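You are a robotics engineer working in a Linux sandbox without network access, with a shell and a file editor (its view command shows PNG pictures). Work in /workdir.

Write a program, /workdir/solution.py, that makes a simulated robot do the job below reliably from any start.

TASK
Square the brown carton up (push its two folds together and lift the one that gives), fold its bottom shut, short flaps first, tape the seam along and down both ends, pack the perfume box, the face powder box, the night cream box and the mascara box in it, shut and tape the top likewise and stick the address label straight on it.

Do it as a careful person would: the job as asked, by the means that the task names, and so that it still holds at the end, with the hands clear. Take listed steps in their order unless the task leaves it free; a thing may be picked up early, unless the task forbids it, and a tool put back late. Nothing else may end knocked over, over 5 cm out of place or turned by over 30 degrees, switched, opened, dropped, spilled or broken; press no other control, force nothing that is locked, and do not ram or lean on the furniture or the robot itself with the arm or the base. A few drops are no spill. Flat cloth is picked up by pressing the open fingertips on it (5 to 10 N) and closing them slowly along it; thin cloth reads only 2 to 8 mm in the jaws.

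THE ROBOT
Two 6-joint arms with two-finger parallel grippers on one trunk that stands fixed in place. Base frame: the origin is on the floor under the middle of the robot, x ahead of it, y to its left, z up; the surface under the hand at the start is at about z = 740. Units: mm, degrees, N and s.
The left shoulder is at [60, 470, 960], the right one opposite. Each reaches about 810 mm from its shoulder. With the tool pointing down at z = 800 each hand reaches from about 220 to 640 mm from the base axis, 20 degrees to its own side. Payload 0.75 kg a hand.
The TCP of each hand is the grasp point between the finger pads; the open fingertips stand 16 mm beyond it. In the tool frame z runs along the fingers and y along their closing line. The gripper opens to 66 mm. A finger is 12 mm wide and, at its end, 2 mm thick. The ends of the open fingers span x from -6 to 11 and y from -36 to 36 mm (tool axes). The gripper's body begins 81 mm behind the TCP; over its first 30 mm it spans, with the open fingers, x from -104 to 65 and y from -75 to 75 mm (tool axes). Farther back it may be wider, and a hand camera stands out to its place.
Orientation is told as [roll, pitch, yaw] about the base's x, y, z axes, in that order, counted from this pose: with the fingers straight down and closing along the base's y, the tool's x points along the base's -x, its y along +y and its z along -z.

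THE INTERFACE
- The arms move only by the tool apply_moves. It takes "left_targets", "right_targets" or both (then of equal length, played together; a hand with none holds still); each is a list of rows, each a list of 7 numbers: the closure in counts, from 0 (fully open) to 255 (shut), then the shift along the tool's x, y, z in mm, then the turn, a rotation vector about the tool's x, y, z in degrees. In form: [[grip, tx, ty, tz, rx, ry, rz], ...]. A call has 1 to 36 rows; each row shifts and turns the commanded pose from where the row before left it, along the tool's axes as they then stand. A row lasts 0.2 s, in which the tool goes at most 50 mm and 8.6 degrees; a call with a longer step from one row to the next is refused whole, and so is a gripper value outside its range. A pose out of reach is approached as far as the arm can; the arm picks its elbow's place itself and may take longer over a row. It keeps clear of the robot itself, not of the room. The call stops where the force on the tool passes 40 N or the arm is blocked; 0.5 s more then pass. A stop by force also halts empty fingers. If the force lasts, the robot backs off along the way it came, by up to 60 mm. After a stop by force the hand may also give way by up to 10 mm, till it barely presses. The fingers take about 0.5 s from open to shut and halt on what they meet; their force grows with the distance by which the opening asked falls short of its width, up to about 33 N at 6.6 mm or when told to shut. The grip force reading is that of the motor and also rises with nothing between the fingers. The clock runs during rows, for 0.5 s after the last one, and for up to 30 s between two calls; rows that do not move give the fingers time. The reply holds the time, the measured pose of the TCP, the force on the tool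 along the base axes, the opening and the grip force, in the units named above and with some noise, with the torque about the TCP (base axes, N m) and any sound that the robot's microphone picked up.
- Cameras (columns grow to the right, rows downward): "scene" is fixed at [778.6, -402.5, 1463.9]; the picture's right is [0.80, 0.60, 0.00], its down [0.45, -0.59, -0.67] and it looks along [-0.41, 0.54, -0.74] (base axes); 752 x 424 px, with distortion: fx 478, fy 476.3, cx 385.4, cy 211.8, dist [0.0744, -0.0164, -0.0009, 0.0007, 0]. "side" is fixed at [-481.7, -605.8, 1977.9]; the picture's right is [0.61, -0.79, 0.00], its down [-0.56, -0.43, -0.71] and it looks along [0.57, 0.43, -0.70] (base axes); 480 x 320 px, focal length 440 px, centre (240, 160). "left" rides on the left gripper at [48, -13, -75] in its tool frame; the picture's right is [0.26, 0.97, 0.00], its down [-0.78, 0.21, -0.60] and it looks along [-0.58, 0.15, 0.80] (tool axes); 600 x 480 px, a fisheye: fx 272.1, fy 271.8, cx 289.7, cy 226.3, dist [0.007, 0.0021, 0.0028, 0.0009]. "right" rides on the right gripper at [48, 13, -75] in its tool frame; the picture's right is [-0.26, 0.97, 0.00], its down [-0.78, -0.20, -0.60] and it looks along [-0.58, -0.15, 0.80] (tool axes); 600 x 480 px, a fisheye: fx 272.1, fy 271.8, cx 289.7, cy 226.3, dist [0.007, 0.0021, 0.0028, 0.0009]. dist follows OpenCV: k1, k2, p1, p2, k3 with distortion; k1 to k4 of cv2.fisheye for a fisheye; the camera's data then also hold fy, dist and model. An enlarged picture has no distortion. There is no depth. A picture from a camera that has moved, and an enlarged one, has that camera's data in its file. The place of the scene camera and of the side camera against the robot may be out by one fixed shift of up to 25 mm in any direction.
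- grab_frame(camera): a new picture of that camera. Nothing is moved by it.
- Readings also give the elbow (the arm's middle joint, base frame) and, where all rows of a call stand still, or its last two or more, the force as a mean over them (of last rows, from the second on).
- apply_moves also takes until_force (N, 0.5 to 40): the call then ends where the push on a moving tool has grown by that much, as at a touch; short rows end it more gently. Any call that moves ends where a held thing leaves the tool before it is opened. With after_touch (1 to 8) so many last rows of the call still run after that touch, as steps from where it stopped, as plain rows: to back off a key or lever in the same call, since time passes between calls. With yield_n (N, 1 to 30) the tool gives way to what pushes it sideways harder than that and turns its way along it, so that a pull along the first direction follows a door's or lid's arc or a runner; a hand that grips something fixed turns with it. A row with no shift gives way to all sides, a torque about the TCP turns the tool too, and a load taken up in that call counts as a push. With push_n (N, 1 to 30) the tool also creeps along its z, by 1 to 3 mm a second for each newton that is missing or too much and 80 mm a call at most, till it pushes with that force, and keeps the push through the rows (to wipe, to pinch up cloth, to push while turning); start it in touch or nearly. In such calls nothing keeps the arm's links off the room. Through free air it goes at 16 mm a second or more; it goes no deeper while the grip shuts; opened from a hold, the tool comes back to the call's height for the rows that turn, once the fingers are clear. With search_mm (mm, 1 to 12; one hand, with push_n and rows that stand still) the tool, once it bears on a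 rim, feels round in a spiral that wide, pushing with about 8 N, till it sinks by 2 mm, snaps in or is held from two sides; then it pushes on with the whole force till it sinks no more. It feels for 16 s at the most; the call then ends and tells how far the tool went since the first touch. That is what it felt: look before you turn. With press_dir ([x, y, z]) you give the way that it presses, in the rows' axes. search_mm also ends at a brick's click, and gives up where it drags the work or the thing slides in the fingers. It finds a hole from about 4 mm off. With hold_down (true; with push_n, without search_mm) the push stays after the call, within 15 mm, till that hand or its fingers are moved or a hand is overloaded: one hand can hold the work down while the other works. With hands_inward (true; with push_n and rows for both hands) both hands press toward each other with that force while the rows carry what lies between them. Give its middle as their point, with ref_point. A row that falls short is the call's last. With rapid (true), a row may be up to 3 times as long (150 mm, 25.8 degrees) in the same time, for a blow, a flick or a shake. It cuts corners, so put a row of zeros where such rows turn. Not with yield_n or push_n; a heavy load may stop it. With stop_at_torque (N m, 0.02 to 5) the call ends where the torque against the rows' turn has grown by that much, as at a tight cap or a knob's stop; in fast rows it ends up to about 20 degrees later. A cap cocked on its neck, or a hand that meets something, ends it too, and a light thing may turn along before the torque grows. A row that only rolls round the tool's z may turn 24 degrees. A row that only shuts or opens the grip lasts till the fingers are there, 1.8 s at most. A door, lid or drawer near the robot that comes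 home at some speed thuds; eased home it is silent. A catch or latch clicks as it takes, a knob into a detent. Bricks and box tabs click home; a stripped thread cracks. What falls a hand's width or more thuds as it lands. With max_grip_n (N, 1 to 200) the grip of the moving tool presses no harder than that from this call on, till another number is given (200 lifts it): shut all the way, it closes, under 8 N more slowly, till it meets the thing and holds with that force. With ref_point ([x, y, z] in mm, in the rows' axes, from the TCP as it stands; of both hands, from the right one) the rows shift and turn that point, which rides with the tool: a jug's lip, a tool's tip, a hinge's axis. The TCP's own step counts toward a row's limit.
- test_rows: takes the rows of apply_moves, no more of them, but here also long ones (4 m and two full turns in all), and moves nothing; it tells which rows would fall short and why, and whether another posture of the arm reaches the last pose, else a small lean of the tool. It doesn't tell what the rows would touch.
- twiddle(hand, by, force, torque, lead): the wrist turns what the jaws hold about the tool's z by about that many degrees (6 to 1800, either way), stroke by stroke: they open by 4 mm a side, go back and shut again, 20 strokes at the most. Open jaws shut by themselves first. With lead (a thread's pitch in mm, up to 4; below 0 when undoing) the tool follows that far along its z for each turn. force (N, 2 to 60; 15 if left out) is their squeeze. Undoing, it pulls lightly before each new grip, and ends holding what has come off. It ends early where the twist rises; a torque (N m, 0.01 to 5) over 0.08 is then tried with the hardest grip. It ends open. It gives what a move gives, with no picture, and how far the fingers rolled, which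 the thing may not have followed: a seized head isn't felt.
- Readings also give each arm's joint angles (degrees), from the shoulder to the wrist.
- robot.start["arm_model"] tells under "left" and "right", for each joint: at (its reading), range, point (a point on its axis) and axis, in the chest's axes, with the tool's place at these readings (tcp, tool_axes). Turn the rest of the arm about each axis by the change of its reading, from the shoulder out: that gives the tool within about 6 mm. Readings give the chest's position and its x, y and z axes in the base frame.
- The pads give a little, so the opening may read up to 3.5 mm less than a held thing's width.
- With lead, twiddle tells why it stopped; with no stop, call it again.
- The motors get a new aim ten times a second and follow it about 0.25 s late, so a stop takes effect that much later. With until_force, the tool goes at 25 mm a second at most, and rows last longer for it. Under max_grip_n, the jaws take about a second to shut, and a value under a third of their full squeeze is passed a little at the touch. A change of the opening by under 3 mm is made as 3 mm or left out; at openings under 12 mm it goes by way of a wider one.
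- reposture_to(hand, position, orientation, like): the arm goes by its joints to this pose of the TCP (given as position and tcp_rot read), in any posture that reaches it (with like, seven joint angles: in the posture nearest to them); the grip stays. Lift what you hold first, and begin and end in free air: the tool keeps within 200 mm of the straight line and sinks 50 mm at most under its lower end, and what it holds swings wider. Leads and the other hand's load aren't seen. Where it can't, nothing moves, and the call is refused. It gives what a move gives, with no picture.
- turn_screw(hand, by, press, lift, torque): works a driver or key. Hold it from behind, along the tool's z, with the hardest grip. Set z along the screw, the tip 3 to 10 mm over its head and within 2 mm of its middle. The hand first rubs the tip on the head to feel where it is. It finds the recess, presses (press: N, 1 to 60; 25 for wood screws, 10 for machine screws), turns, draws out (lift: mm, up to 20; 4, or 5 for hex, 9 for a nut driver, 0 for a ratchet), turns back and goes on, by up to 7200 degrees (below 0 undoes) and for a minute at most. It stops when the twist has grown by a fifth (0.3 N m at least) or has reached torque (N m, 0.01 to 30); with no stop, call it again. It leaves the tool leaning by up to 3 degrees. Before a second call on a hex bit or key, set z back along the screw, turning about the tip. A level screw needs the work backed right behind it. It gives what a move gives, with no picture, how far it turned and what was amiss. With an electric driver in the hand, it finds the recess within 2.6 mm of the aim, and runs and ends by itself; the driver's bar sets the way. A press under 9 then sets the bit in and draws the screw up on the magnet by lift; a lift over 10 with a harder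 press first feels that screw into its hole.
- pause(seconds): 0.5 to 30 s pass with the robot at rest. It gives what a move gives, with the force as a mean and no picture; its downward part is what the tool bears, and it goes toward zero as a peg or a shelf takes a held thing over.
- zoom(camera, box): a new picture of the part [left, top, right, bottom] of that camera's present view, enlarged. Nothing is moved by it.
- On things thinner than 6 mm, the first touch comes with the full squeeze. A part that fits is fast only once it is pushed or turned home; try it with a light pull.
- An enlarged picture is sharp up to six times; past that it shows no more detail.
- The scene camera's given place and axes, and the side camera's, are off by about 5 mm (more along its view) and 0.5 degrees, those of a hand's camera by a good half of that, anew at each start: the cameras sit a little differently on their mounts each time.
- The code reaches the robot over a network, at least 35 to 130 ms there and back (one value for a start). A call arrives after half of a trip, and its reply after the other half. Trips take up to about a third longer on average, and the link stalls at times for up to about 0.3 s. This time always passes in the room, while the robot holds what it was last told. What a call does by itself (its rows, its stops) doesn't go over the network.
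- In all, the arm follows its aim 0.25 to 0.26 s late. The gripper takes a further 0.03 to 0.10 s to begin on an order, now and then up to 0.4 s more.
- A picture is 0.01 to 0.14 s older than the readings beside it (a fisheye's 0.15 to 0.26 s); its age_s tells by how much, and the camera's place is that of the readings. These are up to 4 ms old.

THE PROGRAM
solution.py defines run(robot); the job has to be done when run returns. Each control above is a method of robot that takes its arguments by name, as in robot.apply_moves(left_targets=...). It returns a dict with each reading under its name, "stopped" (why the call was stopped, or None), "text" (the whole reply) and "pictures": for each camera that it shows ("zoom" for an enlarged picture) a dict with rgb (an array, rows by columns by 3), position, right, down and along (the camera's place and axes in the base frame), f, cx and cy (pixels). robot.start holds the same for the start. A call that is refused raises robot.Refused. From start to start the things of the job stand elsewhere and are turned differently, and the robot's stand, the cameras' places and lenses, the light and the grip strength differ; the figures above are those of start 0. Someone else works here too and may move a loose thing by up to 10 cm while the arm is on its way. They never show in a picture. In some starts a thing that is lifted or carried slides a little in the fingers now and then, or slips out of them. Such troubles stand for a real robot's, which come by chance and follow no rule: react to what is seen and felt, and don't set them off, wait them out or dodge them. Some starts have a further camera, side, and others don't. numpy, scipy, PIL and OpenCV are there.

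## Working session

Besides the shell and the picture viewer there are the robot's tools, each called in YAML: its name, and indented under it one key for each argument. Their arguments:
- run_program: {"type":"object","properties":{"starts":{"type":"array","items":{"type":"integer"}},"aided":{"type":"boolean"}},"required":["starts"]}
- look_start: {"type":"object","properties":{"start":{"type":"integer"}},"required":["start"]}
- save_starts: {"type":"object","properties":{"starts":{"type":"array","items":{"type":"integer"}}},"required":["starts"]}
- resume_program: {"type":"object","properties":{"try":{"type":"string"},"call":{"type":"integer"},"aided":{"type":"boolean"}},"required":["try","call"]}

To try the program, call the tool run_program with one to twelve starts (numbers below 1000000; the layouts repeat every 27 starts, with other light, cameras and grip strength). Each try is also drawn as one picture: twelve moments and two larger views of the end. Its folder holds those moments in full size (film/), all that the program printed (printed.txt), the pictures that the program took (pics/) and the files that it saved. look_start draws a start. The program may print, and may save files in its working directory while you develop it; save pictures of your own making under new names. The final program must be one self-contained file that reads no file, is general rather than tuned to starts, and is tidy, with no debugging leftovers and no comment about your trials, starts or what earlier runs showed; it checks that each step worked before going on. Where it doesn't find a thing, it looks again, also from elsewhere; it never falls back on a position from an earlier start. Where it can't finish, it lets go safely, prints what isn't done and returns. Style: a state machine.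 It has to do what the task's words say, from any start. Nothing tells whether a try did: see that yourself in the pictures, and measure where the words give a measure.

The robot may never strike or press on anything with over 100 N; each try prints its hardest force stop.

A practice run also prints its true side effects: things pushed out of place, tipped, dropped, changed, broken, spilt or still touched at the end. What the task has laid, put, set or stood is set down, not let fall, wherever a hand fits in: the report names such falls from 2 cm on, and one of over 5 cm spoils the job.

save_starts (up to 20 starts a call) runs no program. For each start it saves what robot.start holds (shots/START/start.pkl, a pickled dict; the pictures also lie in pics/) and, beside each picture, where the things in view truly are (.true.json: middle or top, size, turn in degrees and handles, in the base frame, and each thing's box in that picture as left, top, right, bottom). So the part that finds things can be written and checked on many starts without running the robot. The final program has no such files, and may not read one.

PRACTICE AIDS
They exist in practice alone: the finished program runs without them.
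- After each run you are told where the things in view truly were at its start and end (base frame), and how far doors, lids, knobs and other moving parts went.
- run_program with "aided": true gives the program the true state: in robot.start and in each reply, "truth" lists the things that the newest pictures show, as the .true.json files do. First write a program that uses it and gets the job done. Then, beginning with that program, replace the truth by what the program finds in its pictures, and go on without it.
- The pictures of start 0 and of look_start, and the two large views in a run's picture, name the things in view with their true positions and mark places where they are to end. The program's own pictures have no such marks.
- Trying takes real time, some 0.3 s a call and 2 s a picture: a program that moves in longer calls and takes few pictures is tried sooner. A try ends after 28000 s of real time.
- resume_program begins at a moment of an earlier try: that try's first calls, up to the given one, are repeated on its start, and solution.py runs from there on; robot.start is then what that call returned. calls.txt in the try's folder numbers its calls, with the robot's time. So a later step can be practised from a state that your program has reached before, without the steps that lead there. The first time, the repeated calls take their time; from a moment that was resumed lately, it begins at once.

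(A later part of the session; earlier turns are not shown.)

```bash
cd /workdir; cat dev/p_2room.py dev/p_3see.py dev/harness.py dev/std.txt dev/pr.sh
```

```text
# ---------------------------------------------------------------- keeping clear

def shell(x0, x1, y0, y1, z0, z1, pitch=22.0):
    """Points all over the faces of a block, as balls of no size."""
    axes = [np.linspace(a, b, int(np.ceil((b - a) / pitch)) + 1) for a, b in ((x0, x1), (y0, y1), (z0, z1))]
    grid = np.stack(np.meshgrid(*axes, indexing="ij"), -1).reshape(-1, 3)
    grid = grid[((grid == grid.min(0)) | (grid == grid.max(0))).any(1)]
    return np.c_[grid, np.zeros(len(grid))]


PALM = np.vstack([shell(-24, 28, -75, 75, -111, -77), shell(20, 68, -28, 28, -98, -72),
                  shell(-104, -44, -22, 22, -152, -105), shell(-44, -20, -22, 22, -105, -85),
                  [[0, 0, -135, 32], [0, 0, -165, 32], [0, 0, -200, 38]]])


def fingers(width):
    """Balls along the edges of both fingers at this opening."""
    balls = []
    for t in np.linspace(0, 1, 5):
        for x in (-1 - 24 * t, 10 + 20 * t):
            for y in (width / 2, width / 2 + 2 + 26 * t):
                balls += [[x, y, 16 - 76 * t, 0], [x, -y, 16 - 76 * t, 0]]
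    return vec(balls)


class Block:
    """A box in the room: its middle pose and its size."""

    def __init__(self, pose, size):
        self.pose, self.size = pose, vec(size)

    def distance(self, points):
        d = np.abs((points - self.pose.p) @ self.pose.R) - self.size / 2
        return np.linalg.norm(np.maximum(d, 0), axis=-1) + np.minimum(d.max(-1), 0)


class Group:
    """Blocks taken as one thing."""

    def __init__(self, blocks):
        self.blocks = blocks

    def distance(self, points):
        return np.min([block.distance(points) for block in self.blocks], 0)


def placed(pose, balls):
    return np.c_[pose @ balls[:, :3], balls[:, 3]]


def balls_of(blocks):
    return np.vstack([placed(b.pose, shell(*np.outer(b.size, (-0.5, 0.5)).ravel())) for b in blocks])


def swept(poses, width=0.0):
    """Balls of the hand at all these poses."""
    hand = np.vstack([PALM, fingers(width)])
    return np.vstack([placed(pose, hand) for pose in poses])


def thinned(balls, pitch=12.0):
    return balls[np.unique(np.round(balls / pitch), axis=0, return_index=True)[1]]


def gap(thing, balls):
    return (thing.distance(balls[:, :3]) - balls[:, 3]).min()


class Room:
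    """What the arms have to keep clear of, and ways round it."""

    def __init__(self, rig):
        self.rig = rig
        self.blocks = {"table": Block(Pose((700, 0, TABLE - 50)), (1000, 3000, 100)),
                       "deck": Block(Pose((-122, 0, 738)), (600, 3000, 200))}
        self.carried = {arm: np.zeros((0, 4)) for arm in rig.arms}
        self.random = np.random.default_rng(0)

    def body(self, arm, q, width=None):
        """The arm, its hand and what it carries, as balls (x, y, z, radius)."""
        pose, joints, _ = arm.chain(q)
        width = (66 if arm.grip < 200 else arm.width) if width is None else width
        hand = np.vstack([PALM, fingers(width), self.carried[arm]])
        t = np.linspace(0, 1, 8)[:, None]
        links = np.vstack([joints[1] + (joints[2] - joints[1]) * t[4:], joints[2] + (joints[4] - joints[2]) * t])
        return np.vstack([placed(pose, hand), np.c_[links, np.full(len(links), 36.0)]])

    def gaps(self, arm, q, width=None, other=None, but=()):
        """The distance from the arm at these joint angles to each thing, and to the balls of the other arm."""
        balls = self.body(arm, q, width)
        gaps = {name: gap(block, balls) for name, block in self.blocks.items() if name not in but}
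        if other is not None:
            gaps["other arm"] = (cdist(balls[:, :3], other[:, :3]) - balls[:, 3:] - other[:, 3]).min() - 8
        return gaps

    def free(self, balls, but=("table",)):
        """The least distance from these balls to a thing."""
        Room.worst = min((gap(block, balls), name) for name, block in self.blocks.items() if name not in but)[1]  # DEV
        return min(gap(block, balls) for name, block in self.blocks.items() if name not in but)

    def partner(self, arm):
        other = self.rig.right if arm is self.rig.left else self.rig.left
        return self.body(other, other.q_goal)

    def clearance(self, arm, qs, width=None, other=None, but=()):
        return min(min(self.gaps(arm, q, width, other, but).values()) for q in qs)

    def route(self, arm, goal, width=None, margin=30.0):
        """Joint angles to pass on a free way to the goal."""
        other, start = self.partner(arm), arm.q_goal
        ends = [self.gaps(arm, q, width, other) for q in (start, goal)]

        def free(q):
            away = [np.abs(q - end).max() for end in (start, goal)]
            gaps = self.gaps(arm, q, width, other)
            if abs(q[4]) < STRETCHED + 2 and gaps["other arm"] < 110 and away[0] > 15:
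                return False
            return all(d >= min(margin, *(e[name] - 4 + 0.4 * a for e, a in zip(ends, away))) for name, d in gaps.items())

        def joined(a, b):
            n = int(np.abs((b - a) * (1, 1, 1, 0.5, 0.5, 0.3)).sum() / 2.5) + 2
            return all(free(a + t * (b - a)) for t in self.random.permutation(np.linspace(0, 1, n)))

        if joined(start, goal):
            return [goal]
        trees = [[start]], [[goal]]
        for attempt in range(600):
            spread = vec(20, 25, 25, 30, 30, 30) * min(1.5, 0.3 + attempt / 60)
            q = start + self.random.random() * (goal - start) + spread * self.random.normal(size=6)
            q = np.clip(q, arm.limits[:, 0] + 8, arm.limits[:, 1] - 8)
            tcp = arm.fk(q).p
            if not (150 < tcp[0] < 680 and tcp[2] < 1300 and abs(q[0]) < 85 and free(q)):
                continue
            links = []
            for tree in trees:
                near = sorted(tree, key=lambda way: np.abs(way[-1] - q).sum())[:3]
                links.append(next((way for way in near if joined(way[-1], q)), None))
            if links[0] and links[1]:
                return links[0][1:] + [q] + links[1][::-1]
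            for tree, way in zip(trees, links):
                if way:
                    tree.append(way + [q])
        raise Trouble("no free way for the %s arm" % arm.name)

    def travel(self, arm, q, grip=None):
        """Take the arm to these joint angles without touching anything."""
        for tries_left in (2, 1, 0):
            try:
                for stop in self.route(arm, q, None if grip is None else 66):
                    self.rig.swing(arm, stop, grip)
                return
            except Stopped as why:
                print("travel", arm.name, why, arm.q, stop)  # DEV
                if not tries_left or (len(self.carried[arm]) and arm.width < 0.8):
                    raise

    def choose(self, arm, paths, width=None, but=(), enough=15.0):
        """Of several paths, the first that is clear enough, or the clearest: (its number, joint angles, clearance)."""
        best = None
        for rank, ways in enumerate(paths):
            if not all(arm.slack(pose) > 8 for pose in ways):
                continue
            for qs in arm.entries(dense(ways)):
                room = self.clearance(arm, qs, width, None, but)
                score = min(room, enough) - 0.3 * rank - 0.004 * np.abs(qs[0] - arm.q_goal).sum() - 2 * (qs[0, 4] < 0)
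                if best is None or score > best[0]:
                    best = score, rank, qs, room
            if best and best[3] > enough - 0.3 * rank:
                break
        if best is None:
            raise Trouble("the %s arm does not reach %s" % (arm.name, paths[0][-1].p.round()))
        return best[1:]

    def enter(self, arm, paths, grip, but=("carton", "table")):
        """Go to the beginning of the best of these paths; returns its number."""
        rank, qs, room = self.choose(arm, paths, None if grip is None else 66 * (1 - grip / 255), but)
        print("   enter", arm.name, rank, qs[0].round(), qs[-1].round(), round(room))  # DEV
        if room < -4:
            raise Trouble("no room for the %s hand" % arm.name)
        self.travel(arm, qs[0], grip)
        return rank


# ---------------------------------------------------------------- seeing

ANY = (-9, 9)
COLOURS = {    # ranges of warmth, greenness and brightness, as logarithms against the table's
    "table": ((-0.1, 0.1), (-0.05, 0.05), (-0.9, 0.35)),
    "card": ((0.55, 1.6), (-0.1, 0.2), (-1.6, 9)),
    "purple": ((-0.15, 0.33), (-9, -0.25), (-2, 9)),
    "pink": ((0.25, 0.75), (-0.55, -0.08), (-0.8, 9)),
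    "blue": ((-9, -0.25), (-0.25, 0.02), (-2, 9)),
    "grey": ((0.11, 0.5), (-0.1, 0.06), ANY),
    "dark": ((-0.4, 0.6), (-0.2, 0.2), (-9, -0.6)),
    "white": ((0.13, 0.45), (-0.08, 0.05), (0.1, 9)),
    "red": ((0.75, 9), (-9, -0.22), (-2, 9)),
    "orange": ((1.02, 9), (-0.2, 0.4), (-1.6, 9))}
CORNERS = vec([(x, y, z) for x in (-0.5, 0.5) for y in (-0.5, 0.5) for z in (-0.5, 0.5)])
EDGES = np.array([(i, i | bit) for i in range(8) for bit in (1, 2, 4) if not i & bit])


def corners(blocks):
    return np.vstack([b.pose @ (CORNERS * b.size) for b in blocks])


def hits(blocks, eye, points):
    """Which of the rays from the eye through these points meet a block."""
    met = np.zeros(len(points), bool)
    for b in blocks:
        start, way = (eye - b.pose.p) @ b.pose.R, (points - eye) @ b.pose.R + 1e-9
        t = (b.size / 2 * vec(-1, 1)[:, None, None] - start) / way
        met |= np.maximum(t.min(0).max(1), 0) < t.max(0).min(1)
    return met


class Sight(View):
    """A hand camera's picture, sorted by colour; its place follows the arm's calibration."""

    def __init__(self, picture, arm):
        super().__init__(picture)
        self.arm, self.q, self.mount = arm, arm.q, arm.reading.inv() @ self.pose
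        self.rgb = cv2.GaussianBlur(self.rgb.astype(np.float32), (0, 0), 0.7)
        tone = np.log(self.rgb + 4) @ np.float32([[1, -0.5, 1 / 3], [0, 1, 1 / 3], [-1, -0.5, 1 / 3]])
        bluish = cv2.inRange(tone, (-0.5, -0.04, 4.3), (-0.13, 0.09, 5.6)) > 0
        if bluish.mean() > 0.02:
            arm.table_tone = np.median(tone[bluish], 0)
        self.tone = tone - arm.table_tone.astype(np.float32)
        self.masks = {}
        self.hidden = np.zeros(self.rgb.shape[:2], np.uint8)
        for finger in (fingers(arm.width)[side::2, :3] for side in (0, 1)):
            outline = cv2.convexHull(np.int32(self.project(finger, self.mount)))
            cv2.polylines(cv2.fillConvexPoly(self.hidden, outline, 1), [outline], True, 1, 12)
        self.place()

    def place(self):
        mount = self.mount.turned(self.arm.skew[3:], self.mount.p).shifted(self.arm.skew[:3])
        self.pose = self.arm.fk(self.q + self.arm.offset) @ mount

    def mask(self, colour):
        """1 where the picture has this colour; "not table" is all but the table."""
        if colour.startswith("not "):
            return 1 - self.mask(colour[4:])
        if colour not in self.masks:
            self.masks[colour] = np.float32(cv2.inRange(self.tone, *zip(*COLOURS[colour])) > 0)
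        return self.masks[colour]

    def shows(self, colour, points):
        return self.pick(self.mask(colour), self.project(points))

    def rim(self, blocks, pitch):
        """Points on the blocks' outline as seen from here: (corner, corner, share) and the outward directions."""
        c = corners(blocks)
        ends = (EDGES + 8 * np.arange(len(blocks))[:, None, None]).reshape(-1, 2)
        counts = (np.linalg.norm(c[ends[:, 0]] - c[ends[:, 1]], axis=1) / pitch).astype(int)
        a, b = np.repeat(ends, counts, axis=0).T
        t = np.concatenate([(np.arange(n) + 0.5) / max(n, 1) for n in counts])[:, None]
        points = c[a] + t * (c[b] - c[a])
        side = np.cross(c[b] - c[a], points - self.pose.p)
        side /= np.linalg.norm(side, axis=1, keepdims=True) + 1e-9
        met = [hits(blocks, self.pose.p, points + d * side) for d in (-0.2, 0.2)]
        keep = met[0] != met[1]
        keep[keep] = ~hits(blocks, self.pose.p, points[keep] + (5 * np.where(met[0], 1, -1)[:, None] * side)[keep])
        return a[keep], b[keep], t[keep], (np.where(met[0], 1, -1)[:, None] * side)[keep]


class Match:
    """The edges that a picture shows near the outline of some blocks."""

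    def __init__(self, sight, blocks, colour, reach, pitch=5.0, behind="table"):
        a, b, t, outward = sight.rim(blocks, pitch)
        c = corners(blocks)
        points = c[a] + t * (c[b] - c[a])
        self.sight, self.doubts = sight, 0
        self.a, self.b, self.t, self.pixels, self.normals = a[:0], b[:0], t[:0], np.zeros((0, 2)), np.zeros((0, 2))
        if not len(a):
            return
        pixels = sight.project(points)
        per_mm = sight.project(points + outward) - pixels
        along = sight.project(points + 1e-3 * (c[b] - c[a])) - pixels
        normal = along[:, ::-1] * (1, -1) / (np.linalg.norm(along, axis=1, keepdims=True) + 1e-12)
        scale = np.sum(per_mm * normal, 1, keepdims=True)
        normal, scale = normal * np.sign(scale), np.abs(scale) + 1e-6
        steps = np.linspace(-1, 1, 41)
        line = pixels[:, None] + (np.maximum(reach * scale, 2.5) * steps)[..., None] * normal[:, None]

        def beside(image, px):
            return sight.pick(image, line + px * normal[:, None])

        inside, outside = beside(sight.mask(colour), -2.5), beside(sight.mask(behind), 3)
        step = np.linalg.norm(beside(sight.rgb, -1) - beside(sight.rgb, 1), axis=-1)
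        strength = step * (inside > 0.5) * (outside > 0.5) * (1 - 0.5 * steps ** 2)
        best = strength.argmax(1)
        near = step ** 4 * (np.abs(line - line[np.arange(len(a)), best][:, None]).max(-1) < 1.6) + 1e-9
        size = sight.rgb.shape[1::-1]
        seen = np.all((line[:, [0, -1]] > 4) & (line[:, [0, -1]] < vec(size) - 4), axis=(1, 2))
        seen &= sight.pick(sight.hidden, pixels) == 0
        found = seen & (strength.max(1) > 12)
        self.doubts = np.sum(seen & ~found & (beside(sight.mask(behind), -3)[:, 20] > 0.5))
        if not colour.startswith("not "):
            self.doubts += np.sum(seen & ~found & (beside(sight.mask(colour), 3)[:, 20] > 0.5))
        self.a, self.b, self.t = a[found], b[found], t[found]
        self.pixels = (np.sum(line * near[..., None], 1) / near.sum(1, keepdims=True))[found]
        self.normals = (normal / scale)[found]

    def misses(self, c):
        """How far, in mm, the outline of blocks with these corners lies outside the edges found."""
        return np.sum((self.sight.project(c[self.a] + self.t * (c[self.b] - c[self.a])) - self.pixels) * self.normals, 1)


def softened(misses, scale):
    """Residuals in which what lies far off counts little."""
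    return np.sign(misses) * scale * np.sqrt(np.log1p((misses / scale) ** 2))


def fit(sights, shape, guess, spread, colour, reaches=(10, 6, 3), pitch=5.0, behind="table"):
    """Fit the numbers of shape(numbers), a list of blocks, to the pictures.

    Returns them, the share of the visible outline that agrees, and their standard errors."""
    x, guess, spread = vec(guess), vec(guess), vec(spread)
    for reach in reaches:
        matches = [Match(s, shape(x), colour, reach, pitch, behind) for s in sights]

        def residuals(x):
            c = corners(shape(x))
            return np.concatenate([softened(m.misses(c), reach / 3) / 3 for m in matches] + [(x - guess) / spread])

        result = least_squares(residuals, x, x_scale=spread, diff_step=None, max_nfev=8, xtol=1e-4, ftol=1e-3)
        x = result.x
    misses = np.abs(np.concatenate([m.misses(corners(shape(x))) for m in matches]))
    share = np.sum(misses < 2.2) / (len(misses) + sum(m.doubts for m in matches) + 3)
    return x, share, np.sqrt(np.diag(np.linalg.inv(result.jac.T @ result.jac)))


def scan(score, origin, pitch, size, yaws=range(0, 180, 6), ring=10.0):
    """The best place (x, y, yaw) and its worth for a rectangle on a map that is high inside it and low round it."""
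    n = int(np.hypot(*size) / 2 / pitch + ring / pitch) + 1
    grid = np.stack(np.meshgrid(*[np.arange(-n, n + 1) * pitch] * 2, indexing="ij"), -1)
    best = (-np.inf, None)
    for yaw in yaws:
        out = (np.abs(grid @ rot(yaw * EZ)[:2, :2]) - vec(size) / 2).max(-1)
        inner, band = out < 0, (out > 2) & (out < 2 + ring)
        worth = cv2.filter2D(score, -1, np.float32(inner / inner.sum() - 0.5 * band / band.sum()), borderType=cv2.BORDER_CONSTANT)
        at = np.unravel_index(worth.argmax(), worth.shape)
        if worth[at] > best[0]:
            best = worth[at], vec(*(vec(origin[:2]) + pitch * vec(at)), yaw)
    return best[1], best[0]


def level(origin, extent, pitch, z):
    """A level grid of points."""
    x, y = np.meshgrid(*[o + np.arange(0, e, pitch) for o, e in zip(origin, extent)], indexing="ij")
    return np.stack([x, y, np.full_like(x, z)], -1)


def lying(x, z=TABLE):
    """The pose of (x, y, yaw) at this height."""
    return Pose((x[0], x[1], z), rot(x[2] * EZ))


def place_of(pose):
    """The (x, y, yaw) of a level pose."""
    return vec(*pose.p[:2], np.degrees(np.arctan2(pose.R[1, 0], pose.R[0, 0])))


def solid(sights, points, views=1):
    """1 at the points through which fewer than so many pictures show the table."""
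    return np.float32(sum(s.shows("table", points) > 0.9 for s in sights) < views)


# ---------------------------------------------------------------- the carton

LENGTH, WIDTH, FLAP, CARD, SLIT = 200.0, 140.0, 70.0, 4.0, 6.0
LONG_HINGE, SHORT_HINGE = 46.0, 42.0      # from the middle of a wall to the hinges of its flaps


def carton_blocks(pose, shear=90.0, up=(0, 0, 0, 0), down=(0, 0, 0, 0)):
    """The walls and flaps of the carton; its x runs along the long walls and its z along the tube.

    The flaps' angles go round it: right (-y), far (+x), left, near."""
    slant = vec(cosd(shear), sind(shear), 0) * WIDTH / 2
    hinges = [-EX * LENGTH / 2 - slant, EX * LENGTH / 2 - slant, EX * LENGTH / 2 + slant, -EX * LENGTH / 2 + slant]
    blocks = []
    for i, (a, b) in enumerate(zip(hinges, hinges[1:] + hinges[:1])):
        along, length, half = unit(b - a), (LENGTH, WIDTH)[i % 2], (LONG_HINGE, SHORT_HINGE)[i % 2]
        wall = pose @ Pose((a + b) / 2, np.stack([along, cross(EZ, along), EZ], 1))
        blocks.append(Block(wall @ Pose((0, -1.7, 0)), (length, CARD, 2 * half)))
        for end, angle in ((1, up[i]), (-1, down[i])):
            flap = wall @ Pose((0, 0, end * half), rot(-end * angle * EX))
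            blocks.append(Block(flap @ Pose((0, -1.7, end * FLAP / 2)), (length - SLIT, CARD, FLAP)))
    return blocks


def lying_middle(pose, shear):
    """The middle of the carton that lies on a long wall, bottom flaps toward -x, upper long wall toward -y."""
    return pose @ Pose((0, WIDTH / 2 * (1 - cosd(shear)), 3.7 + WIDTH / 2 * sind(shear)), np.stack([EY, -EZ, -EX], 1))


def flat_carton(pose, shear=2.0):
    return carton_blocks(lying_middle(pose, shear), shear)


# ---- dev only
import pickle, time, os, glob, io, traceback
np.set_printoptions(precision=1,suppress=True,linewidth=220)
Pose.__repr__=lambda s:'%s z%s y%s'%(s.p.round(1),(s.R[:,2]*100).round(),(s.R[:,1]*100).round())
class Dev:
    """wraps the robot: counts calls, keeps pictures and truth"""
    def __init__(s,robot): s.r=robot; s.start=robot.start; s.Refused=robot.Refused; s.n=0; s.T={}; s.shots=[]; s.heard=[]; s.t=0; s.said=[]
    def __getattr__(s,k):
        f=getattr(s.r,k)
        def call(**a):
            s.n+=1; r=f(**a); s.t=r.get('time_s',s.t)
            if r.get('pictures') and r.get('truth'): s.last={t['name'].replace('brown carton','c'):t for t in r['truth']}; s.T.update(s.last)
            s.heard+=[l.replace('heard: ','') for l in r.get('text','').split('\n') if l.startswith('heard')]
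            if r.get('stopped'): print('   [%d stop: %s]'%(s.n,str(r['stopped'])[:70]))
            return r
        return call
class Saver(pickle.Pickler):
    def persistent_id(s,o):
        if isinstance(o,type) and globals().get(o.__name__) is o: return o.__name__
        if isinstance(o,Dev): return 'DEV'
class Loader(pickle.Unpickler):
    def persistent_load(s,k): return globals()[k]
_sight=Sight.__init__
def sight(self,picture,arm):
    _sight(self,picture,arm)
    self.png,self.meta,self.w=cv2.imencode('.png',picture['rgb'])[1],{k:v for k,v in picture.items() if k!='rgb'},arm.width
    if 'DEV' in globals(): DEV.shots.append(dict(n=DEV.n,state=JOB.state,arm=arm.name,q=arm.q.copy(),reading=(arm.reading.p,arm.reading.R),offset=arm.offset.copy(),skew=arm.skew.copy(),width=arm.width,tone=arm.table_tone,
        meta={k:v for k,v in picture.items() if k!='rgb'},png=self.png,truth=getattr(DEV,'last',{})))
Sight.__init__=sight
def _get(s): return s.png,s.meta,s.arm,s.q,s.mount,s.hidden.astype(bool).tobytes()[:0],s.w
def _set(s,v): s.later=v
def wake(s):
    png,meta,arm,q,mount,_,w=s.later; keep=arm.q,arm.width; arm.q,arm.width=q,w; _sight(s,dict(meta,rgb=cv2.imdecode(png,1)),arm); arm.q,arm.width=keep; s.mount=mount; s.place(); s.png,s.meta,s.w=png,meta,w
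Sight.__getstate__=_get; Sight.__setstate__=_set
def heard():
    h=DEV.heard[:]; DEV.heard.clear(); return h
def TT(cams=('scene','side')):
    T={}
    for c in cams:
        try: DEV.last={}; DEV.grab_frame(camera=c); T.update(DEV.last)
        except DEV.Refused: pass
    return T
def szoom(P,half=50,cam='scene'):
    u,v=JOB.views[cam].project(vec(P)); w,h=(752,424) if cam=='scene' else (480,320); u=np.clip(u,half*1.3,w-half*1.3); v=np.clip(v,half,h-half)
    DEV.last={}; DEV.zoom(camera=cam,box=[int(u-half*1.3),int(v-half),int(u+half*1.3),int(v+half)]); return DEV.last
CP={'left wall':(101.7,0,0),'right wall':(-101.7,0,0),'back wall':(0,71.7,0)}
CV={'left bottom flap':(100,0,-42),'right bottom flap':(-100,0,-42),'left top flap':(100,0,42),'right top flap':(-100,0,42),
    'front bottom flap':(0,-70,-46),'back bottom flap':(0,70,-46),'front top flap':(0,-70,46),'back top flap':(0,70,46)}
def cpose(T):
    A=[];B=[]
    for k,p in CP.items():
        if 'c '+k in T: A.append(p);B.append(T['c '+k]['centre'])
    for k,p in CV.items():
        if 'c '+k in T: A.append(p);B.append(T['c '+k]['pivot'])
    if 'c' in T: A.append((0,-71.7,0));B.append(T['c']['centre'])
    if len(A)<3: return Pose()
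    A=vec(A);B=vec(B); R=Rotation.align_vectors(B-B.mean(0),A-A.mean(0))[0].as_matrix()
    return Pose(B.mean(0)-R@A.mean(0),R)
def flaps(T): return ' '.join('%s=%d'%(''.join(w[0] for w in n.split()[1:3]),round(float(str(t['now']).split()[0]))) for n,t in sorted(T.items()) if 'now' in t and n.startswith('c '))
def tell(tag='',T=None):
    T=TT() if T is None else T; c=cpose(T); print('  T',tag,c.p.round(),'hd %.1f up %.2f'%(wrap(place_of(c)[2],180),c.R[2,2]),flaps(T),*heard())
    return T
def snapshot(job):
    b=io.BytesIO(); Saver(b).dump(job); pickle.dump((DEV.n,DEV.t,job.state,np.r_[job.left.q,job.right.q],job.start_id),open('snap_%03d.key'%DEV.n,'wb')); open('snap_%03d.job'%DEV.n,'wb').write(b.getvalue())
def restore(robot):
    q=np.r_[robot.start['left_joint angles'],robot.start['right_joint angles']][[0,1,3,4,5,6,7,8,10,11,12,13]] if 'left_joint angles' in robot.start else None
    best=None
    for f in sorted(glob.glob('/workdir/runs/*/snap_*.key'))[::-1]:
        n,t,state,qq,sid=pickle.load(open(f,'rb')); d=abs(t-robot.start['time_s'])*.3+np.abs(q-qq).sum()
        if best is None or d<best[0]-.01: best=d,f,n,t
    print('restored',best); DEV.n,DEV.t=best[2:]
    job=Loader(open(best[1][:-3]+'job','rb')).load()
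    for k,v in Job(DEV).__dict__.items() if 'arm_model' in robot.start else (('troubles',Counter()),('holding',dict.fromkeys(job.rig.arms))):
        if k not in job.__dict__: setattr(job,k,dict.fromkeys(job.rig.arms) if k=='holding' else v)
    for x in getattr(job,'sights',[]): wake(x)
    for a in job.rig.arms:
        if not hasattr(a,'friction'): a.friction=vec(0.1, 0.65, 0.39, 0.14, 0.17, 0.17)
    return job
END=None; FIRST=None; LOUD=False
def before(job): pass
def after(job): pass
def run(robot):
    global DEV,JOB
    DEV=Dev(robot)
    if robot.start['time_s']>1: JOB=restore(robot); JOB.rig.note(robot.start)
    else:
        JOB=Job(DEV); JOB.start_id=0; JOB.views={k:View(v) for k,v in robot.start['pictures'].items()}
        for v in JOB.views.values(): v.rgb=None
    if FIRST: JOB.state=FIRST
    try:
        before(JOB)
        while JOB.state!=END and JOB.state!='done':
            t0=time.process_time(); print('== %s (call %d, %.0f s)'%(JOB.state,DEV.n,DEV.t))
            if hasattr(JOB,'advance'): JOB.advance()
            else: JOB.state=getattr(JOB,JOB.state)()
            JOB.rig.note(DEV.pause(seconds=.5)); snapshot(JOB); after(JOB)
            if time.process_time()-t0>15: print('   cpu',round(time.process_time()-t0))
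        print('== end at %s (call %d, %.0f s)'%(JOB.state,DEV.n,DEV.t))
    except Exception: print(''.join(l for l in traceback.format_exc().splitlines(1) if '^' not in l and '~~' not in l)[-600:],'call',DEV.n)
    pickle.dump(dict(shots=DEV.shots,start={k:v for k,v in robot.start.items() if k!='pictures'},offs=[(a.offset,a.skew) for a in JOB.rig.arms]),open('shots.pkl','wb')); print('-'*2100)
def before(j): j.troubles.clear()
def after(j):
    global END
    if j.troubles.total(): END=j.state
    tell()
#!/bin/bash
# pr.sh [n]: print what the newest n runs printed
cd /workdir; for d in $(ls -dt runs/*/ | head -${1:-1} | tac); do echo "### $d"; grep -v '^-----' $d/printed.txt | cut -c1-${W:-220}; done
```

```bash
cd /workdir; cat dev/p_1cam.py; sed -n 1,255p dev/p_4scout.py; cat dev/p_5yplan.py; ls runs | tail -5; ls runs/087_start6 runs/087_start6/film
```

```text
# ---------------------------------------------------------------- cameras

class View:
    """A picture with its lens and the place it was taken from."""

    def __init__(self, picture):
        self.rgb = picture["rgb"]
        u, _, vt = np.linalg.svd(vec([picture[k] for k in ("right", "down", "along")]).T)
        self.pose = Pose(picture["position"], u @ vt)
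        self.f = vec(picture["f"], picture.get("fy", picture["f"]))
        self.centre = vec(picture["cx"], picture["cy"])
        self.fisheye = picture.get("model") == "fisheye"
        self.dist = vec(list(picture.get("dist", ())) + [0] * 5)[:5]

    def bend(self, t):
        k, s = self.dist, t * t
        return 1 + s * (k[0] + s * (k[1] + s * (k[2] + s * k[3])))

    def warp(self, a, b):
        k1, k2, p1, p2, k3 = self.dist
        s = np.minimum(a * a + b * b, 2.0)
        return 1 + s * (k1 + s * (k2 + s * k3)), 2 * p1 * a * b + p2 * (s + 2 * a * a), p1 * (s + 2 * b * b) + 2 * p2 * a * b

    def project(self, points, pose=None):
        x, y, z = np.moveaxis((pose or self.pose).inv() @ points, -1, 0)
        if self.fisheye:
            r = np.hypot(x, y) + 1e-9
            t = np.arctan2(r, z)
            scale = t * self.bend(t) / r
            a, b = x * scale, y * scale
        else:
            a, b = x / np.maximum(z, 1e-3), y / np.maximum(z, 1e-3)
            gain, da, db = self.warp(a, b)
            a, b = a * gain + da, b * gain + db
        return np.stack([a, b], -1) * self.f + self.centre

    def rays(self, pixels):
        a0, b0 = np.moveaxis((vec(pixels) - self.centre) / self.f, -1, 0)
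        if self.fisheye:
            t = r = np.hypot(a0, b0) + 1e-9
            for _ in range(5):
                t = r / self.bend(t)
            d = np.stack([a0 * np.sin(t) / r, b0 * np.sin(t) / r, np.cos(t)], -1)
        else:
            a, b = a0, b0
            for _ in range(6):
                gain, da, db = self.warp(a, b)
                a, b = (a0 - da) / gain, (b0 - db) / gain
            d = np.stack([a, b, np.ones_like(a)], -1)
        return (d / np.linalg.norm(d, axis=-1, keepdims=True)) @ self.pose.R.T

    def on_level(self, pixels, z):
        d = self.rays(pixels)
        return self.pose.p + d * ((z - self.pose.p[2]) / d[..., 2:])

    def pick(self, image, pixels):
        """The image's values at these pixels."""
        p = np.asarray(pixels, np.float32)
        grid = p.reshape(-1, p.shape[-2] if p.ndim > 1 else 1, 2)
        return cv2.remap(image, grid, None, cv2.INTER_LINEAR).reshape(p.shape[:-1] + image.shape[2:])


# ---------------------------------------------------------------- finding things

BOXES = {"perfume box": ("purple", vec(80, 46, 34)), "night cream box": ("blue", vec(50, 50, 36)),
         "face powder box": ("pink", vec(54, 54, 24)), "mascara box": ("grey", vec(85, 24, 22))}
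LABEL, LABEL_Z = vec(40, 60, 0.2), TABLE + 75.5      # its x points off the feeder
GUN_Z = TABLE + 29      # the gun's frame: at its handle, x toward the nose, z up as it lies
AREA = vec(200, -560), vec(640, 1280)      # the part of the table that is mapped: corner and extent
PARK = vec(0, -20, 100, 0, 80, 0)
SURVEY = [(30, 60, 150), (30, 120, 120), (45, 90, -30), (45, 120, -30), (15, 150, -90),      # tilt, azimuth, roll
          (30, 150, -150), (30, -150, 180), (45, 180, 30)]
BESIDE = [(400, 320, 20, 150), (570, 320, 20, 150), (460, 500, 20, -150), (430, 580, 10, 180, -80), (620, 580, 15, 180, -80)]
MISFIT = vec(1, 0.7, 0.8, 2, 1.2, 4, 2, 2, 2, 0.25, 0.25, 0.25)      # usual size of joint offsets and camera skew


def find_flat(sight):
    """The flat carton in a single picture: (x, y, yaw), the edges found and the share of them that agrees."""
    points = level(*AREA, 6.0, TABLE + 8)
    guess, _ = scan(sight.shows("card", points) - sight.shows("table", points), AREA[0], 6.0, (230, 340), ring=25)

    def shape(x):
        return flat_carton(lying(x, TABLE + x[3]) @ Pose(R=rot((x[4], x[5], 0))))

    x, share, _ = fit([sight], shape, np.r_[guess, 0, 0, 0], (20, 20, 8, 15, 4, 4), "card", (20, 12, 6, 3))
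    return x[:3], Match(sight, shape(x), "card", 3), share


def turn_to_slit(sights, place):
    """Of the two ways round of the flat carton, the one whose dark slits the pictures show."""
    line = vec([(x, 30, 8) for x in (-105, -90, -75, -60, 60, 75, 90, 105)])
    across = line[:, None] + np.arange(-5, 6)[:, None] * EY

    def darkness(yaw):
        shades = [s.pick(s.tone, s.project(lying((*place[:2], yaw)) @ across))[..., 2] for s in sights]
        return np.median([np.ptp(shade, axis=1) for shade in shades])

    return vec(*place[:2], wrap(max((place[2], place[2] + 180), key=darkness)))


def calibrate(arms, sights):
    """Find the arms' joint offsets and camera skews from pictures of the flat carton.

    Returns the carton's place and, for each picture, the share of its outline that agrees."""
    places, matches, _ = zip(*[find_flat(s) for s in sights])
    yaws = vec(places)[:, 2]
    middle = min(yaws, key=lambda yaw: np.abs(wrap(yaws - yaw, 180)).sum())
    place = vec(*np.median(places, 0)[:2], middle)
    same_way = np.abs(wrap(yaws - middle)) < 90

    def settle(p):
        for arm, misfit in zip(arms, p[3:].reshape(2, 12) * MISFIT):
            arm.offset, arm.skew = np.split(misfit, 2)
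        for s in sights:
            s.place()
        return [corners(flat_carton(lying(place + p[:3] + (0, 0, turn)))) for turn in (180, 0)]

    def residuals(p, scale):
        ways = settle(p)
        return np.concatenate([softened(m.misses(ways[int(way)]), scale) / 2.5 for m, way in zip(matches, same_way)] + [p[3:]])

    p = np.zeros(27)
    for scale in (3.0, 1.5, 1.0):
        p = least_squares(residuals, p, args=(scale,), max_nfev=15).x
        settle(p)
        place, p[:3] = turn_to_slit(sights, place + p[:3]), 0
        shape, same_way = flat_carton(lying(place)), np.ones(len(sights), bool)
        matches = [Match(s, shape, "card", 3) for s in sights]
    return place, vec([np.sum(np.abs(m.misses(corners(shape))) < 1.5) / (len(m.a) + m.doubts + 10) for m in matches])


def table_ends(sights):
    """The x of the table's near edge and the y of its left end."""
    floor = level(*AREA, 4.0, TABLE)
    bare = solid(sights, floor, 2) == 0
    near = np.percentile(bare[:, np.abs(floor[0, :, 1]) < 400].argmax(0), 25)
    left = np.percentile(bare[int(near) + 5:int(near) + 80, ::-1].argmax(1), 15)
    return AREA[0][0] + 4 * near, floor[0, -1, 1] - 4 * left


def wall_beyond(end):
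    return Block(Pose((500, end + 115, 1000)), (2000, 200, 1000))


class Clutter:
    """All else on the table: what no picture could see through."""

    PITCH, LOW = 8.0, 112.0

    def __init__(self, sights, known, edge, end):
        floor = level(*AREA, self.PITCH, TABLE)
        taken = (solid(sights, floor, 2) > 0) & (floor[..., 0] > edge + 12) & (floor[..., 1] < end - 12)
        for block in known:
            taken &= block.distance(floor * (1, 1, 0) + (0, 0, block.pose.p[2])) > 6 + 0.4 * block.size[2]
        taken, height = binary_opening(taken, np.ones((2, 2))), np.zeros(taken.shape)
        for z in np.arange(8, self.LOW + 1, 8):
            taken &= solid(sights, floor + z * EZ, 2) > 0
            height[taken] = z + 4
        for i in range(1, len(height)):      # what is taller, like the poster, leans back
            height[i, taken[i]] = np.maximum(height[i - 1] + 2.4 * self.PITCH, 80)[taken[i]]
        self.height = height
        filled = height[..., None] > np.arange(0, 400, self.PITCH)
        self.field = np.float32(distance_transform_edt(~filled) - distance_transform_edt(filled) - 0.5 + filled) * self.PITCH

    def distance(self, points):
        cells = (points - (*AREA[0], TABLE)) / self.PITCH
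        beyond = np.linalg.norm(cells - np.clip(cells, 0, vec(self.field.shape) - 1), axis=-1)
        return map_coordinates(self.field, np.moveaxis(cells, -1, 0), order=1, mode="nearest") + beyond * self.PITCH


def box_block(name, place, z=TABLE):
    size = BOXES[name][1]
    return Block(lying(place, z + size[2] / 2), size)


def fit_box(name, sights, guess, z=TABLE):
    """Fit a box that stands on the table or, higher up, on the carton."""
    ground = "table" if z == TABLE else "card"
    return fit(sights, lambda x: [box_block(name, x, z)], guess, (10, 10, 15), "not " + ground, (9, 5, 3), 4.0, ground)


def find_box(name, sights, others, area):
    """Search the pictures for a box; returns its place and the share of its outline that agrees."""
    colour, size = BOXES[name]
    points = level(*area, 3.0, TABLE + size[2] / 2)
    votes = np.mean([s.shows(colour, points) for s in sights], 0)
    body = solid(sights, points) * (1 - solid(sights, points + (size[2] / 2 + 32) * EZ))
    for block in others:
        body *= block.distance(points * (1, 1, 0) + (0, 0, block.pose.p[2])) > 4
    score, best = body * (0.3 + np.minimum(2 * votes, 1)), (None, 0.0)
    for _ in range(3):
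        guess, _ = scan(np.float32(score), area[0], 3.0, size[:2])
        place, share, _ = fit_box(name, sights, guess)
        inside = box_block(name, place).distance(points) < 0
        if votes[inside].sum() > 0.1 * inside.sum() and share > best[1]:
            best = place, share
        if best[1] > 0.75:
            break
        score[box_block(name, guess).distance(points) < 5] = 0
    return best


def fit_label(sights, guess, z=LABEL_Z, reaches=(8, 5, 3)):
    return fit(sights, lambda x: [Block(lying(x, z), LABEL)], guess, (8, 8, 10), "white", reaches, 3.0, "not white")


def feeder_block(label):
    return Block(lying(label, TABLE + 38) @ Pose((-66, 0, 0)), (110, 120, 76))


def find_label(sights, area):
    """Search the pictures for the label that hangs over the feeder's edge."""
    points = level(*area, 3.0, LABEL_Z)
    white, dark = (np.mean([s.shows(colour, points) for s in sights], 0) for colour in ("white", "dark"))
    score = np.float32((white - 0.5 * dark) * solid(sights, points) * (1 - solid(sights, points + 45 * EZ)))
    best = None, 0.0
    for _ in range(4):
        guess, _ = scan(score, area[0], 3.0, LABEL[:2])
        score[Block(lying(guess, LABEL_Z), LABEL).distance(points) < 15] = 0
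        place, share, _ = fit_label(sights, guess)
        for way in (place, place + (0, 0, 180)):
            body = feeder_block(way).pose @ level((-40, -45), (81, 91), 10.0, 10)
            if solid(sights, body, 2).mean() > 0.9 and share > best[1]:
                best = way, share
    return best


def gun_reds(pose):
    """The red parts of the tape gun: its rounded handle and the hub of its roll."""
    handle = [Block(pose @ Pose((4, 0, 0)), (128, *section)) for section in ((21.5, 23), (17, 31), (10, 34))]
    return handle + [Block(pose @ Pose((127, 27.2, 25), rot(a * EZ)), (75.6, 15, 0.5)) for a in np.arange(0, 180, 22.5)]


def gun_blocks(pose):
    return [Block(pose @ Pose((4, 0, -6)), (130, 24, 46)), Block(pose @ Pose((127, 27, 0)), (108, 108, 58)),
            Block(pose @ Pose((205, -10, 0), rot(-45 * EZ)), (100, 45, 58))]


def fit_gun(sights, guess, reaches=(10, 6, 3)):
    return fit(sights, lambda x: gun_reds(lying(x, GUN_Z)), guess, (10, 10, 6), "red", reaches, 4.0, "not red")


def find_gun(sights, area):
    """Search the pictures for the red hub, then for the handle beside it."""
    def redness(points):
        votes = vec([s.shows("red", points) for s in sights]).sum(0)
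        return np.float32(votes / (votes + 0.5 + 3 * sum(s.shows("table", points) for s in sights)))

    hub, _ = scan(redness(level(*area, 4.0, GUN_Z + 25)), area[0], 4.0, (64, 64), (0,))
    places = [place_of(lying((*hub[:2], yaw)) @ Pose((-127, -27, 0))) for yaw in range(0, 360, 3)]
    handle = level((-55, -6), (115, 13), 6.0, 5)
    return fit_gun(sights, max(places, key=lambda x: redness(lying(x, GUN_Z) @ handle).mean()))[:2]


class Scout:
    """Takes the hand cameras to where they see."""

    def __init__(self, rig, room):
        self.rig, self.room = rig, room

    def shot(self, arm):
        self.rig.note(self.rig.robot.pause(seconds=0.5))
        return Sight(self.rig.robot.grab_frame(camera=arm.name)["pictures"][arm.name], arm)

    @staticmethod
    def looking(arm, target, distance, tilt, azimuth, roll):
        """The tool pose whose camera looks at the target past the fingertips; angles count toward the arm's own side."""
        away = rot(arm.side * azimuth * EZ) @ vec(sind(tilt), 0, cosd(tilt))
        back = rot(arm.side * roll * EZ) @ ((arm.points[1] - target) * (1, 1, 0))
        return Pose(target + distance * away, tool_axes(-away, x=back) @ rot(16 * EY)) @ Pose((-48, 13 * arm.side, 75))

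    def look(self, arm, target, distance, tilt, azimuth, roll=0):
        """A picture of the target from about there, as a list; it is empty if the arm cannot get there."""
        other = self.room.partner(arm)
        for lean, swing, spin in sorted(product((0, 12, -12, 24), (0, 20, -20, 45, -45), (0, 30, -30, 70, -70)),
                                        key=lambda change: np.abs(change) @ (2, 1.5, 1)):
            for q in arm.postures(self.looking(arm, vec(target), distance, tilt + lean, azimuth + swing, roll + spin)):
                if 20 < q[4] < 120 and q[1] < 56 and np.abs(q[[3, 5]]).max() < 165 and self.room.clearance(arm, [q], 66, other) > 25:
                    self.room.travel(arm, q, 0)
                    return [self.shot(arm)]
        return []

    def look_round(self, arms, target, views, distance=300):
        """Pictures of the target by these arms, one after the other, each of which ends parked."""
        sights = []
        self.park(*arms)
        for arm in arms:
            for view in views:
                sights += self.look(arm, target, distance, *view)
            self.park(arm)
        return sights

    def park(self, *arms):
        for arm in arms:
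            if np.abs(arm.q_goal - PARK).max() > 5:
                self.room.travel(arm, PARK)

    def survey(self):
        """Pictures from all round the flat carton, and of the table to both sides."""
        self.park(*self.rig.arms)
        round_carton, beside, middle = [], [], None
        for arm in self.rig.arms:
            for x, y, *view in BESIDE[:5 if arm.side > 0 else 3]:
                beside += self.look(arm, (x, y * arm.side, TABLE), 340, *view)
            for x, y in ((440, 60), (520, 0), (400, 200)) if middle is None else ():
                found = [find_flat(s) for s in self.look(arm, (x, y * arm.side, TABLE), 340, 25, 110)]
                if found and found[0][2] > 0.6:
                    middle = vec(*found[0][0][:2], TABLE)
                    break
            if middle is None:
                raise Trouble("the flat carton is not to be seen")
            for view in SURVEY:
                round_carton += self.look(arm, middle, 285, *view)
            self.park(arm)
        return round_carton, beside


# ---------------------------------------------------------------- sharing out the table

def station_work(left, right):
    """Each hand's poses at the station, in its frame, and the balls of the carton and the gun as they move there."""
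    poses, things = {left: [], right: []}, []
    for middle, wide in ((Pose(ON_FLAPS * EZ), 0), (Pose(ON_BOTTOM * EZ), -35)):
        guns = [middle @ gun_at(*key) for key in TAPING]
        poses[left] += [gun @ GUN_GRIP for gun in guns]
        poses[left] += [middle @ p for p in (on_far_flap(0, 25), on_far_flap(108), on_left_flap(wide, 25), on_left_flap(90))]
        poses[right] += [middle @ p for p in (on_near_flap(0, 25), on_near_flap(108), straddling(), beside_seam(),
                                              flap_grip(RIGHT, wide, lean=60), flap_grip(RIGHT, 65, lean=60))]
        things += carton_blocks(middle, up=(2 * wide, 0, 2 * wide, 0), down=(90 * bool(wide),) * 4)
        things += [block for gun in guns for block in gun_blocks(gun)]
    for share in np.linspace(0, 1, 9):
        things += carton_blocks(tipping(share), up=(90,) * 4)
        poses[left] += [tipping(share) @ tongs(left, 15), righting(share) @ righting_grip()]
        poses[right].append(tipping(share) @ tongs(right, 15))
    poses[left].append(righting(1) @ righting_grip(-70))
    for shear in (50, 138):
        things += carton_blocks(Pose(ON_FLAPS * EZ), shear)
        for arm, pose in shearing(left, right, shear).items():
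            poses[arm].append(pose.shifted(ON_FLAPS * EZ))
    return poses, balls_of(things)


def squaring_work(left, right):
    """The same for squaring the carton and taking it up, in the frame of the flat carton."""
    poses = dict(zip((left, right), map(list, zip(*[squaring(key, folds=(178, -178)) for key in SQUARING]))))
    poses[right].append(lying_middle(Pose(), 44) @ held_wall(44) @ lifting_grip())
    return poses, balls_of(flat_carton(Pose()))


class Work:
    """What a piece of work sweeps, to be tried at several places."""

    def __init__(self, poses, balls):
        self.poses = poses
        self.balls = thinned(np.vstack([balls] + [swept(p, 30) for p in poses.values()]))

    def at(self, place):
        return placed(lying(place), self.balls)

    def slack(self, place):
        frame = lying(place)
        return min(arm.slack(frame @ pose) for arm, poses in self.poses.items() for pose in poses)


class Plan:
    """Where the carton is squared, where it is packed, how it gets there and where the boxes wait."""

    def __init__(self, rig, room, edge, flat, gun):
        self.rig, self.room, self.edge = rig, room, edge
        packing, opening_up = Work(*station_work(*rig.arms)), Work(*squaring_work(*rig.arms))
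        self.station = self.best(product(range(375, 490, 10), range(30, 200, 15), range(12, 50, 4)), (405, 70, 24),
                                 lambda x: self.station_margins(x, packing))
        self.square = self.best(product(range(450, 550, 10), range(-15, 125, 15), range(-20, 21, 5)), (490, 40, 0),
                                lambda x: self.square_margins(x, opening_up))
        self.slide = next((s for s in (0, 40, 80) if gap(room.blocks["wall"], self.gun_sweep(gun, s)) > 25), 120)
        self.busy = np.vstack([packing.at(self.station), opening_up.at(self.square),
                               self.gun_sweep(gun, self.slide), self.drag_sweep(self.drag_stops(flat))])
        self.busy = self.busy[self.busy[:, 2] - self.busy[:, 3] < TABLE + 70]

    @staticmethod
    def best(places, liked, margins):
        """The place whose least margin is greatest, and that lies near the one liked."""
        def cost(x):
            return 0.04 * np.linalg.norm((vec(x) - liked) * (1, 1, 3))

        best, worth = None, -np.inf
        for place in sorted(places, key=cost):
            least = 15.0
            for margin in margins(vec(place)):
                least = min(least, margin)
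                if least - cost(place) <= worth:
                    break
            else:
                best, worth = vec(place), least - cost(place)
        print("   best", best, vec(list(margins(best))).round(), Room.worst)  # DEV
        return best

    def station_margins(self, place, packing):
        left = self.rig.left
        near, far = (lying(place, TABLE + ON_FLAPS) @ gun_at(*TAPING[i]) @ GUN_GRIP for i in (1, 7))
        yield place[0] - self.edge - 65
        yield 545 - np.hypot(*left.wrist(far)[:2])      # farther out the shoulder does not lift the gun
        yield 2 * (175 - min([np.abs(q - left.offset)[5] for q in left.postures(near)] + [180]))
        yield packing.slack(place) - 5
        yield self.room.free(packing.at(place))

    def square_margins(self, place, work):
        yield place[0] - self.edge - 95
        yield work.slack(place) - 20
        yield self.room.free(work.at(place))

    @staticmethod
    def gun_sweep(gun, slide):
        poses = gun_rising(gun, slide)
        poses = poses[::3] + sample(poses[-1], [gun_aloft(gun)], 40, 15)
        return np.vstack([swept([p @ GUN_GRIP for p in poses], 66)] + [balls_of(gun_blocks(p)) for p in poses])

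    @staticmethod
    def drag_sweep(stops):
        rim = shell(-116, 116, -172, 172, 10, 10, 15)
        rim = rim[(np.abs(rim[:, :2]) > (115, 171)).any(1)]
        return np.vstack([placed(lying(x), rim) for x in stepped(stops, 8)])

    def drag_stops(self, flat):
        """The places by way of which the flat carton gets to where it is squared."""
        goal = vec(*self.square[:2], flat[2] + wrap(self.square[2] - flat[2]))

        def by_way_of(p):
            return [flat, vec(*p, flat[2]), vec(*p, goal[2]), goal]

        ways = [[flat, goal]] + [by_way_of((flat + goal)[:2] / 2 + d) for d in product(range(-90, 91, 30), repeat=2)]
        ways = [way for way in ways if way[1][0] > self.edge + 70 and abs(way[1][1] - 40) < 130]
        return max(ways, key=lambda way: min(self.room.free(self.drag_sweep(way), ("table", "carton", *BOXES)), 12)
                   - 0.02 * np.linalg.norm(np.diff(way, axis=0)[:, :2], axis=1).sum() - 0.3 * len(way))

    def waiting_room(self, name, place, lean=0):
        """By how much a box at this place keeps out of the work, and leaves the left hand room to set and take it."""
        left, foot, block = self.rig.left, lying(place), box_block(name, place)
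        yield corners([block])[:, 0].min() - self.edge - 5
        yield left.slack(foot @ box_grip(name, 0)) - 25
        yield gap(block, self.busy)
        yield self.room.free(balls_of([block]), ("table", "carton", name)) - 8
        hands = [foot @ box_grip(name, max(lean, 15), turn) for turn in ([0] if lean else box_turns(name))]
        yield max(min(self.room.free(swept([hand], 66), ("table", "carton", name)),
                      max([q[4] - 10 for q in left.postures(hand) if abs(q[5]) < 160] + [-99])) for hand in hands)

    def waiting_place(self, name, lean):
        places = [(x, y, bearing(self.rig.left, (x, y)) + turn)
                  for x, y, turn in product(range(250, 660, 15), range(120, 640, 15), (0, -40, 40, -80, 80))]
        return self.best(places, (330, 450, 0), lambda x: self.waiting_room(name, x, max(lean, 1)))
083_start6
084_start6
085_start6
086_start6
087_start6
runs/087_start6:
calls.txt
film
film.png
pics
printed.txt
shots.pkl
snap_243.job
snap_243.key
snap_261.job
snap_261.key
snap_279.job
snap_279.key
snap_297.job
snap_297.key
snap_310.job
snap_310.key
snap_326.job
snap_326.key
snap_345.job
snap_345.key
solution.py

runs/087_start6/film:
00_382s.png
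01_403s.png
02_445s.png
03_461s.png
04_488s.png
05_503s.png
06_544s.png
07_571s.png
08_602s.png
09_605s.png
10_642s.png
11_642s.png
```

```bash
cd /workdir; cat dev/m.py | head -20; python3 dev/m.py /tmp/a.png 3 600 runs/087_start6/film/0[6-9]*.png runs/087_start6/film/1*.png; W=190 dev/pr.sh 1 | tail -32
```

```text
#!/usr/bin/env python3
"""montage: m.py out cols width files..."""
import sys,cv2,numpy as np,os
out,cols,w=sys.argv[1],int(sys.argv[2]),int(sys.argv[3]); ims=[]
for f in sys.argv[4:]:
    im=cv2.imread(f); im=cv2.resize(im,(w,int(im.shape[0]*w/im.shape[1])),interpolation=cv2.INTER_AREA)
    cv2.putText(im,os.path.basename(f)[:-4],(3,14),0,.5,(0,255,255),1); ims.append(im)
rows=[]
for i in range(0,len(ims),cols):
    r=ims[i:i+cols]; h=max(x.shape[0] for x in r)
    r=[np.pad(x,((0,h-x.shape[0]),(0,0),(0,0))) for x in r]+[np.zeros((h,w,3),np.uint8)]*(cols-len(r)); rows.append(np.hstack(r))
cv2.imwrite(out,np.vstack(rows))
   carton [515.9 100.6  59.6] 0.99 [0.4 0.3 0.2]
   enter left 0 [32. 34. 91.  1. 42. -5.] [ 42.  28. 114.  -3.  25.   8.] 57
   enter right 0 [51. 61. 40.  1. 67. -5.] [60. 48. 74. -2. 45.  6.] 64
   stroke [515.9 100.6  59.6] [402.9  95.3  59.6] (array([2.1, 1.6, 1.7]), array([ 6. , -2.1,  6.8])) (array([ 4. , -2.8,  3.5]), array([6.2, 3. , 8.7]))
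  T  [404. 101. 733.] hd -36.6 up -0.20 bb=1 bt=0 bw=178 fb=0 ft=0 lb=0 lt=0 lw=2 rb=0
== drag (call 263, 461 s)
   carton [407.3  99.   61.9] 0.99 [0.4 0.3 0.2]
   enter left 0 [ 45.  20. 116.  -2.  30.   7.] [ 35.  34. 102.   2.  31.  -5.] 56
   enter right 0 [56. 45. 70.  0. 52. -2.] [59. 52. 65. -0. 50.  2.] 95
   stroke [407.3  99.   61.9] [438.6  94.5  28.4] (array([8.1, 8.2, 1.4]), array([-5.7,  4.4,  6.9])) (array([5.9, 2.5, 3.4]), array([-2. , -9.6,  9.7]))
  T  [446. 107. 749.] hd -54.9 up 0.09 bb=1 bw=178 fb=0 ft=0 lb=0 lt=0 lw=2 rb=0 rw=2
== drag (call 281, 503 s)
   carton [446.7  99.5  30.8] 0.99 [0.3 0.4 0.1]
   enter left 0 [ 41.  24. 110.  -2.  33.   6.] [34. 38. 94.  1. 36. -4.] 60
   enter right 0 [53. 50. 61.  1. 56. -2.] [57. 55. 59. -1. 53.  2.] 71
   stroke [446.7  99.5  30.8] [470.  90.  -5.] (array([6.9, 3.1, 1.9]), array([-3.9,  2.6,  3.1])) (array([-7.7,  7.5,  3.4]), array([-2.6, -8.3,  8.9]))
  T  [473.  99. 749.] hd 88.4 up 0.09 bb=0 bw=178 fb=0 ft=0 lb=0 lt=0 lw=2 rb=0 rw=2
== drag (call 299, 544 s)
   carton [470.2  90.4  -6.1] 0.99 [0.2 0.4 0.1]
  T  [0. 0. 0.] hd 0.0 up 1.00 
== square (call 312, 571 s)
   enter left 0 [ 15.  33.  94.  29.  53. -98.] [   7.   45.   95.   58.   56. -129.] 18
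   enter right 0 [34. 36. 93. 47. 37.  5.] [46. 53. 50. 34. 47. 35.] -1
   met 5 {'rests': array([4.5, 8.6]), 'folds': array([ 164., -178.])} [ 163.5 -176.9] [4.3 9.1]
   16 -1.5279881171430816 [ 4.5 36.8]
   closer 9.00597942084579 [ 5.  72.3]
  T  [430.  36. 785.] hd -76.0 up -0.04 bb=0 bt=1 bw=142 lt=0 lw=38 rb=0 rt=0 rw=38
== stand_up (call 328, 605 s)
   carton [458.   87.7  -5.7  42.1  -0.5] 0.02 [ 3.9 10.3  2.2  1.8  2.9]
stand_up: the carton is not as it should be
  T  [0. 0. 0.] hd 0.0 up 1.00 
== end at stand_up (call 347, 642 s)
```

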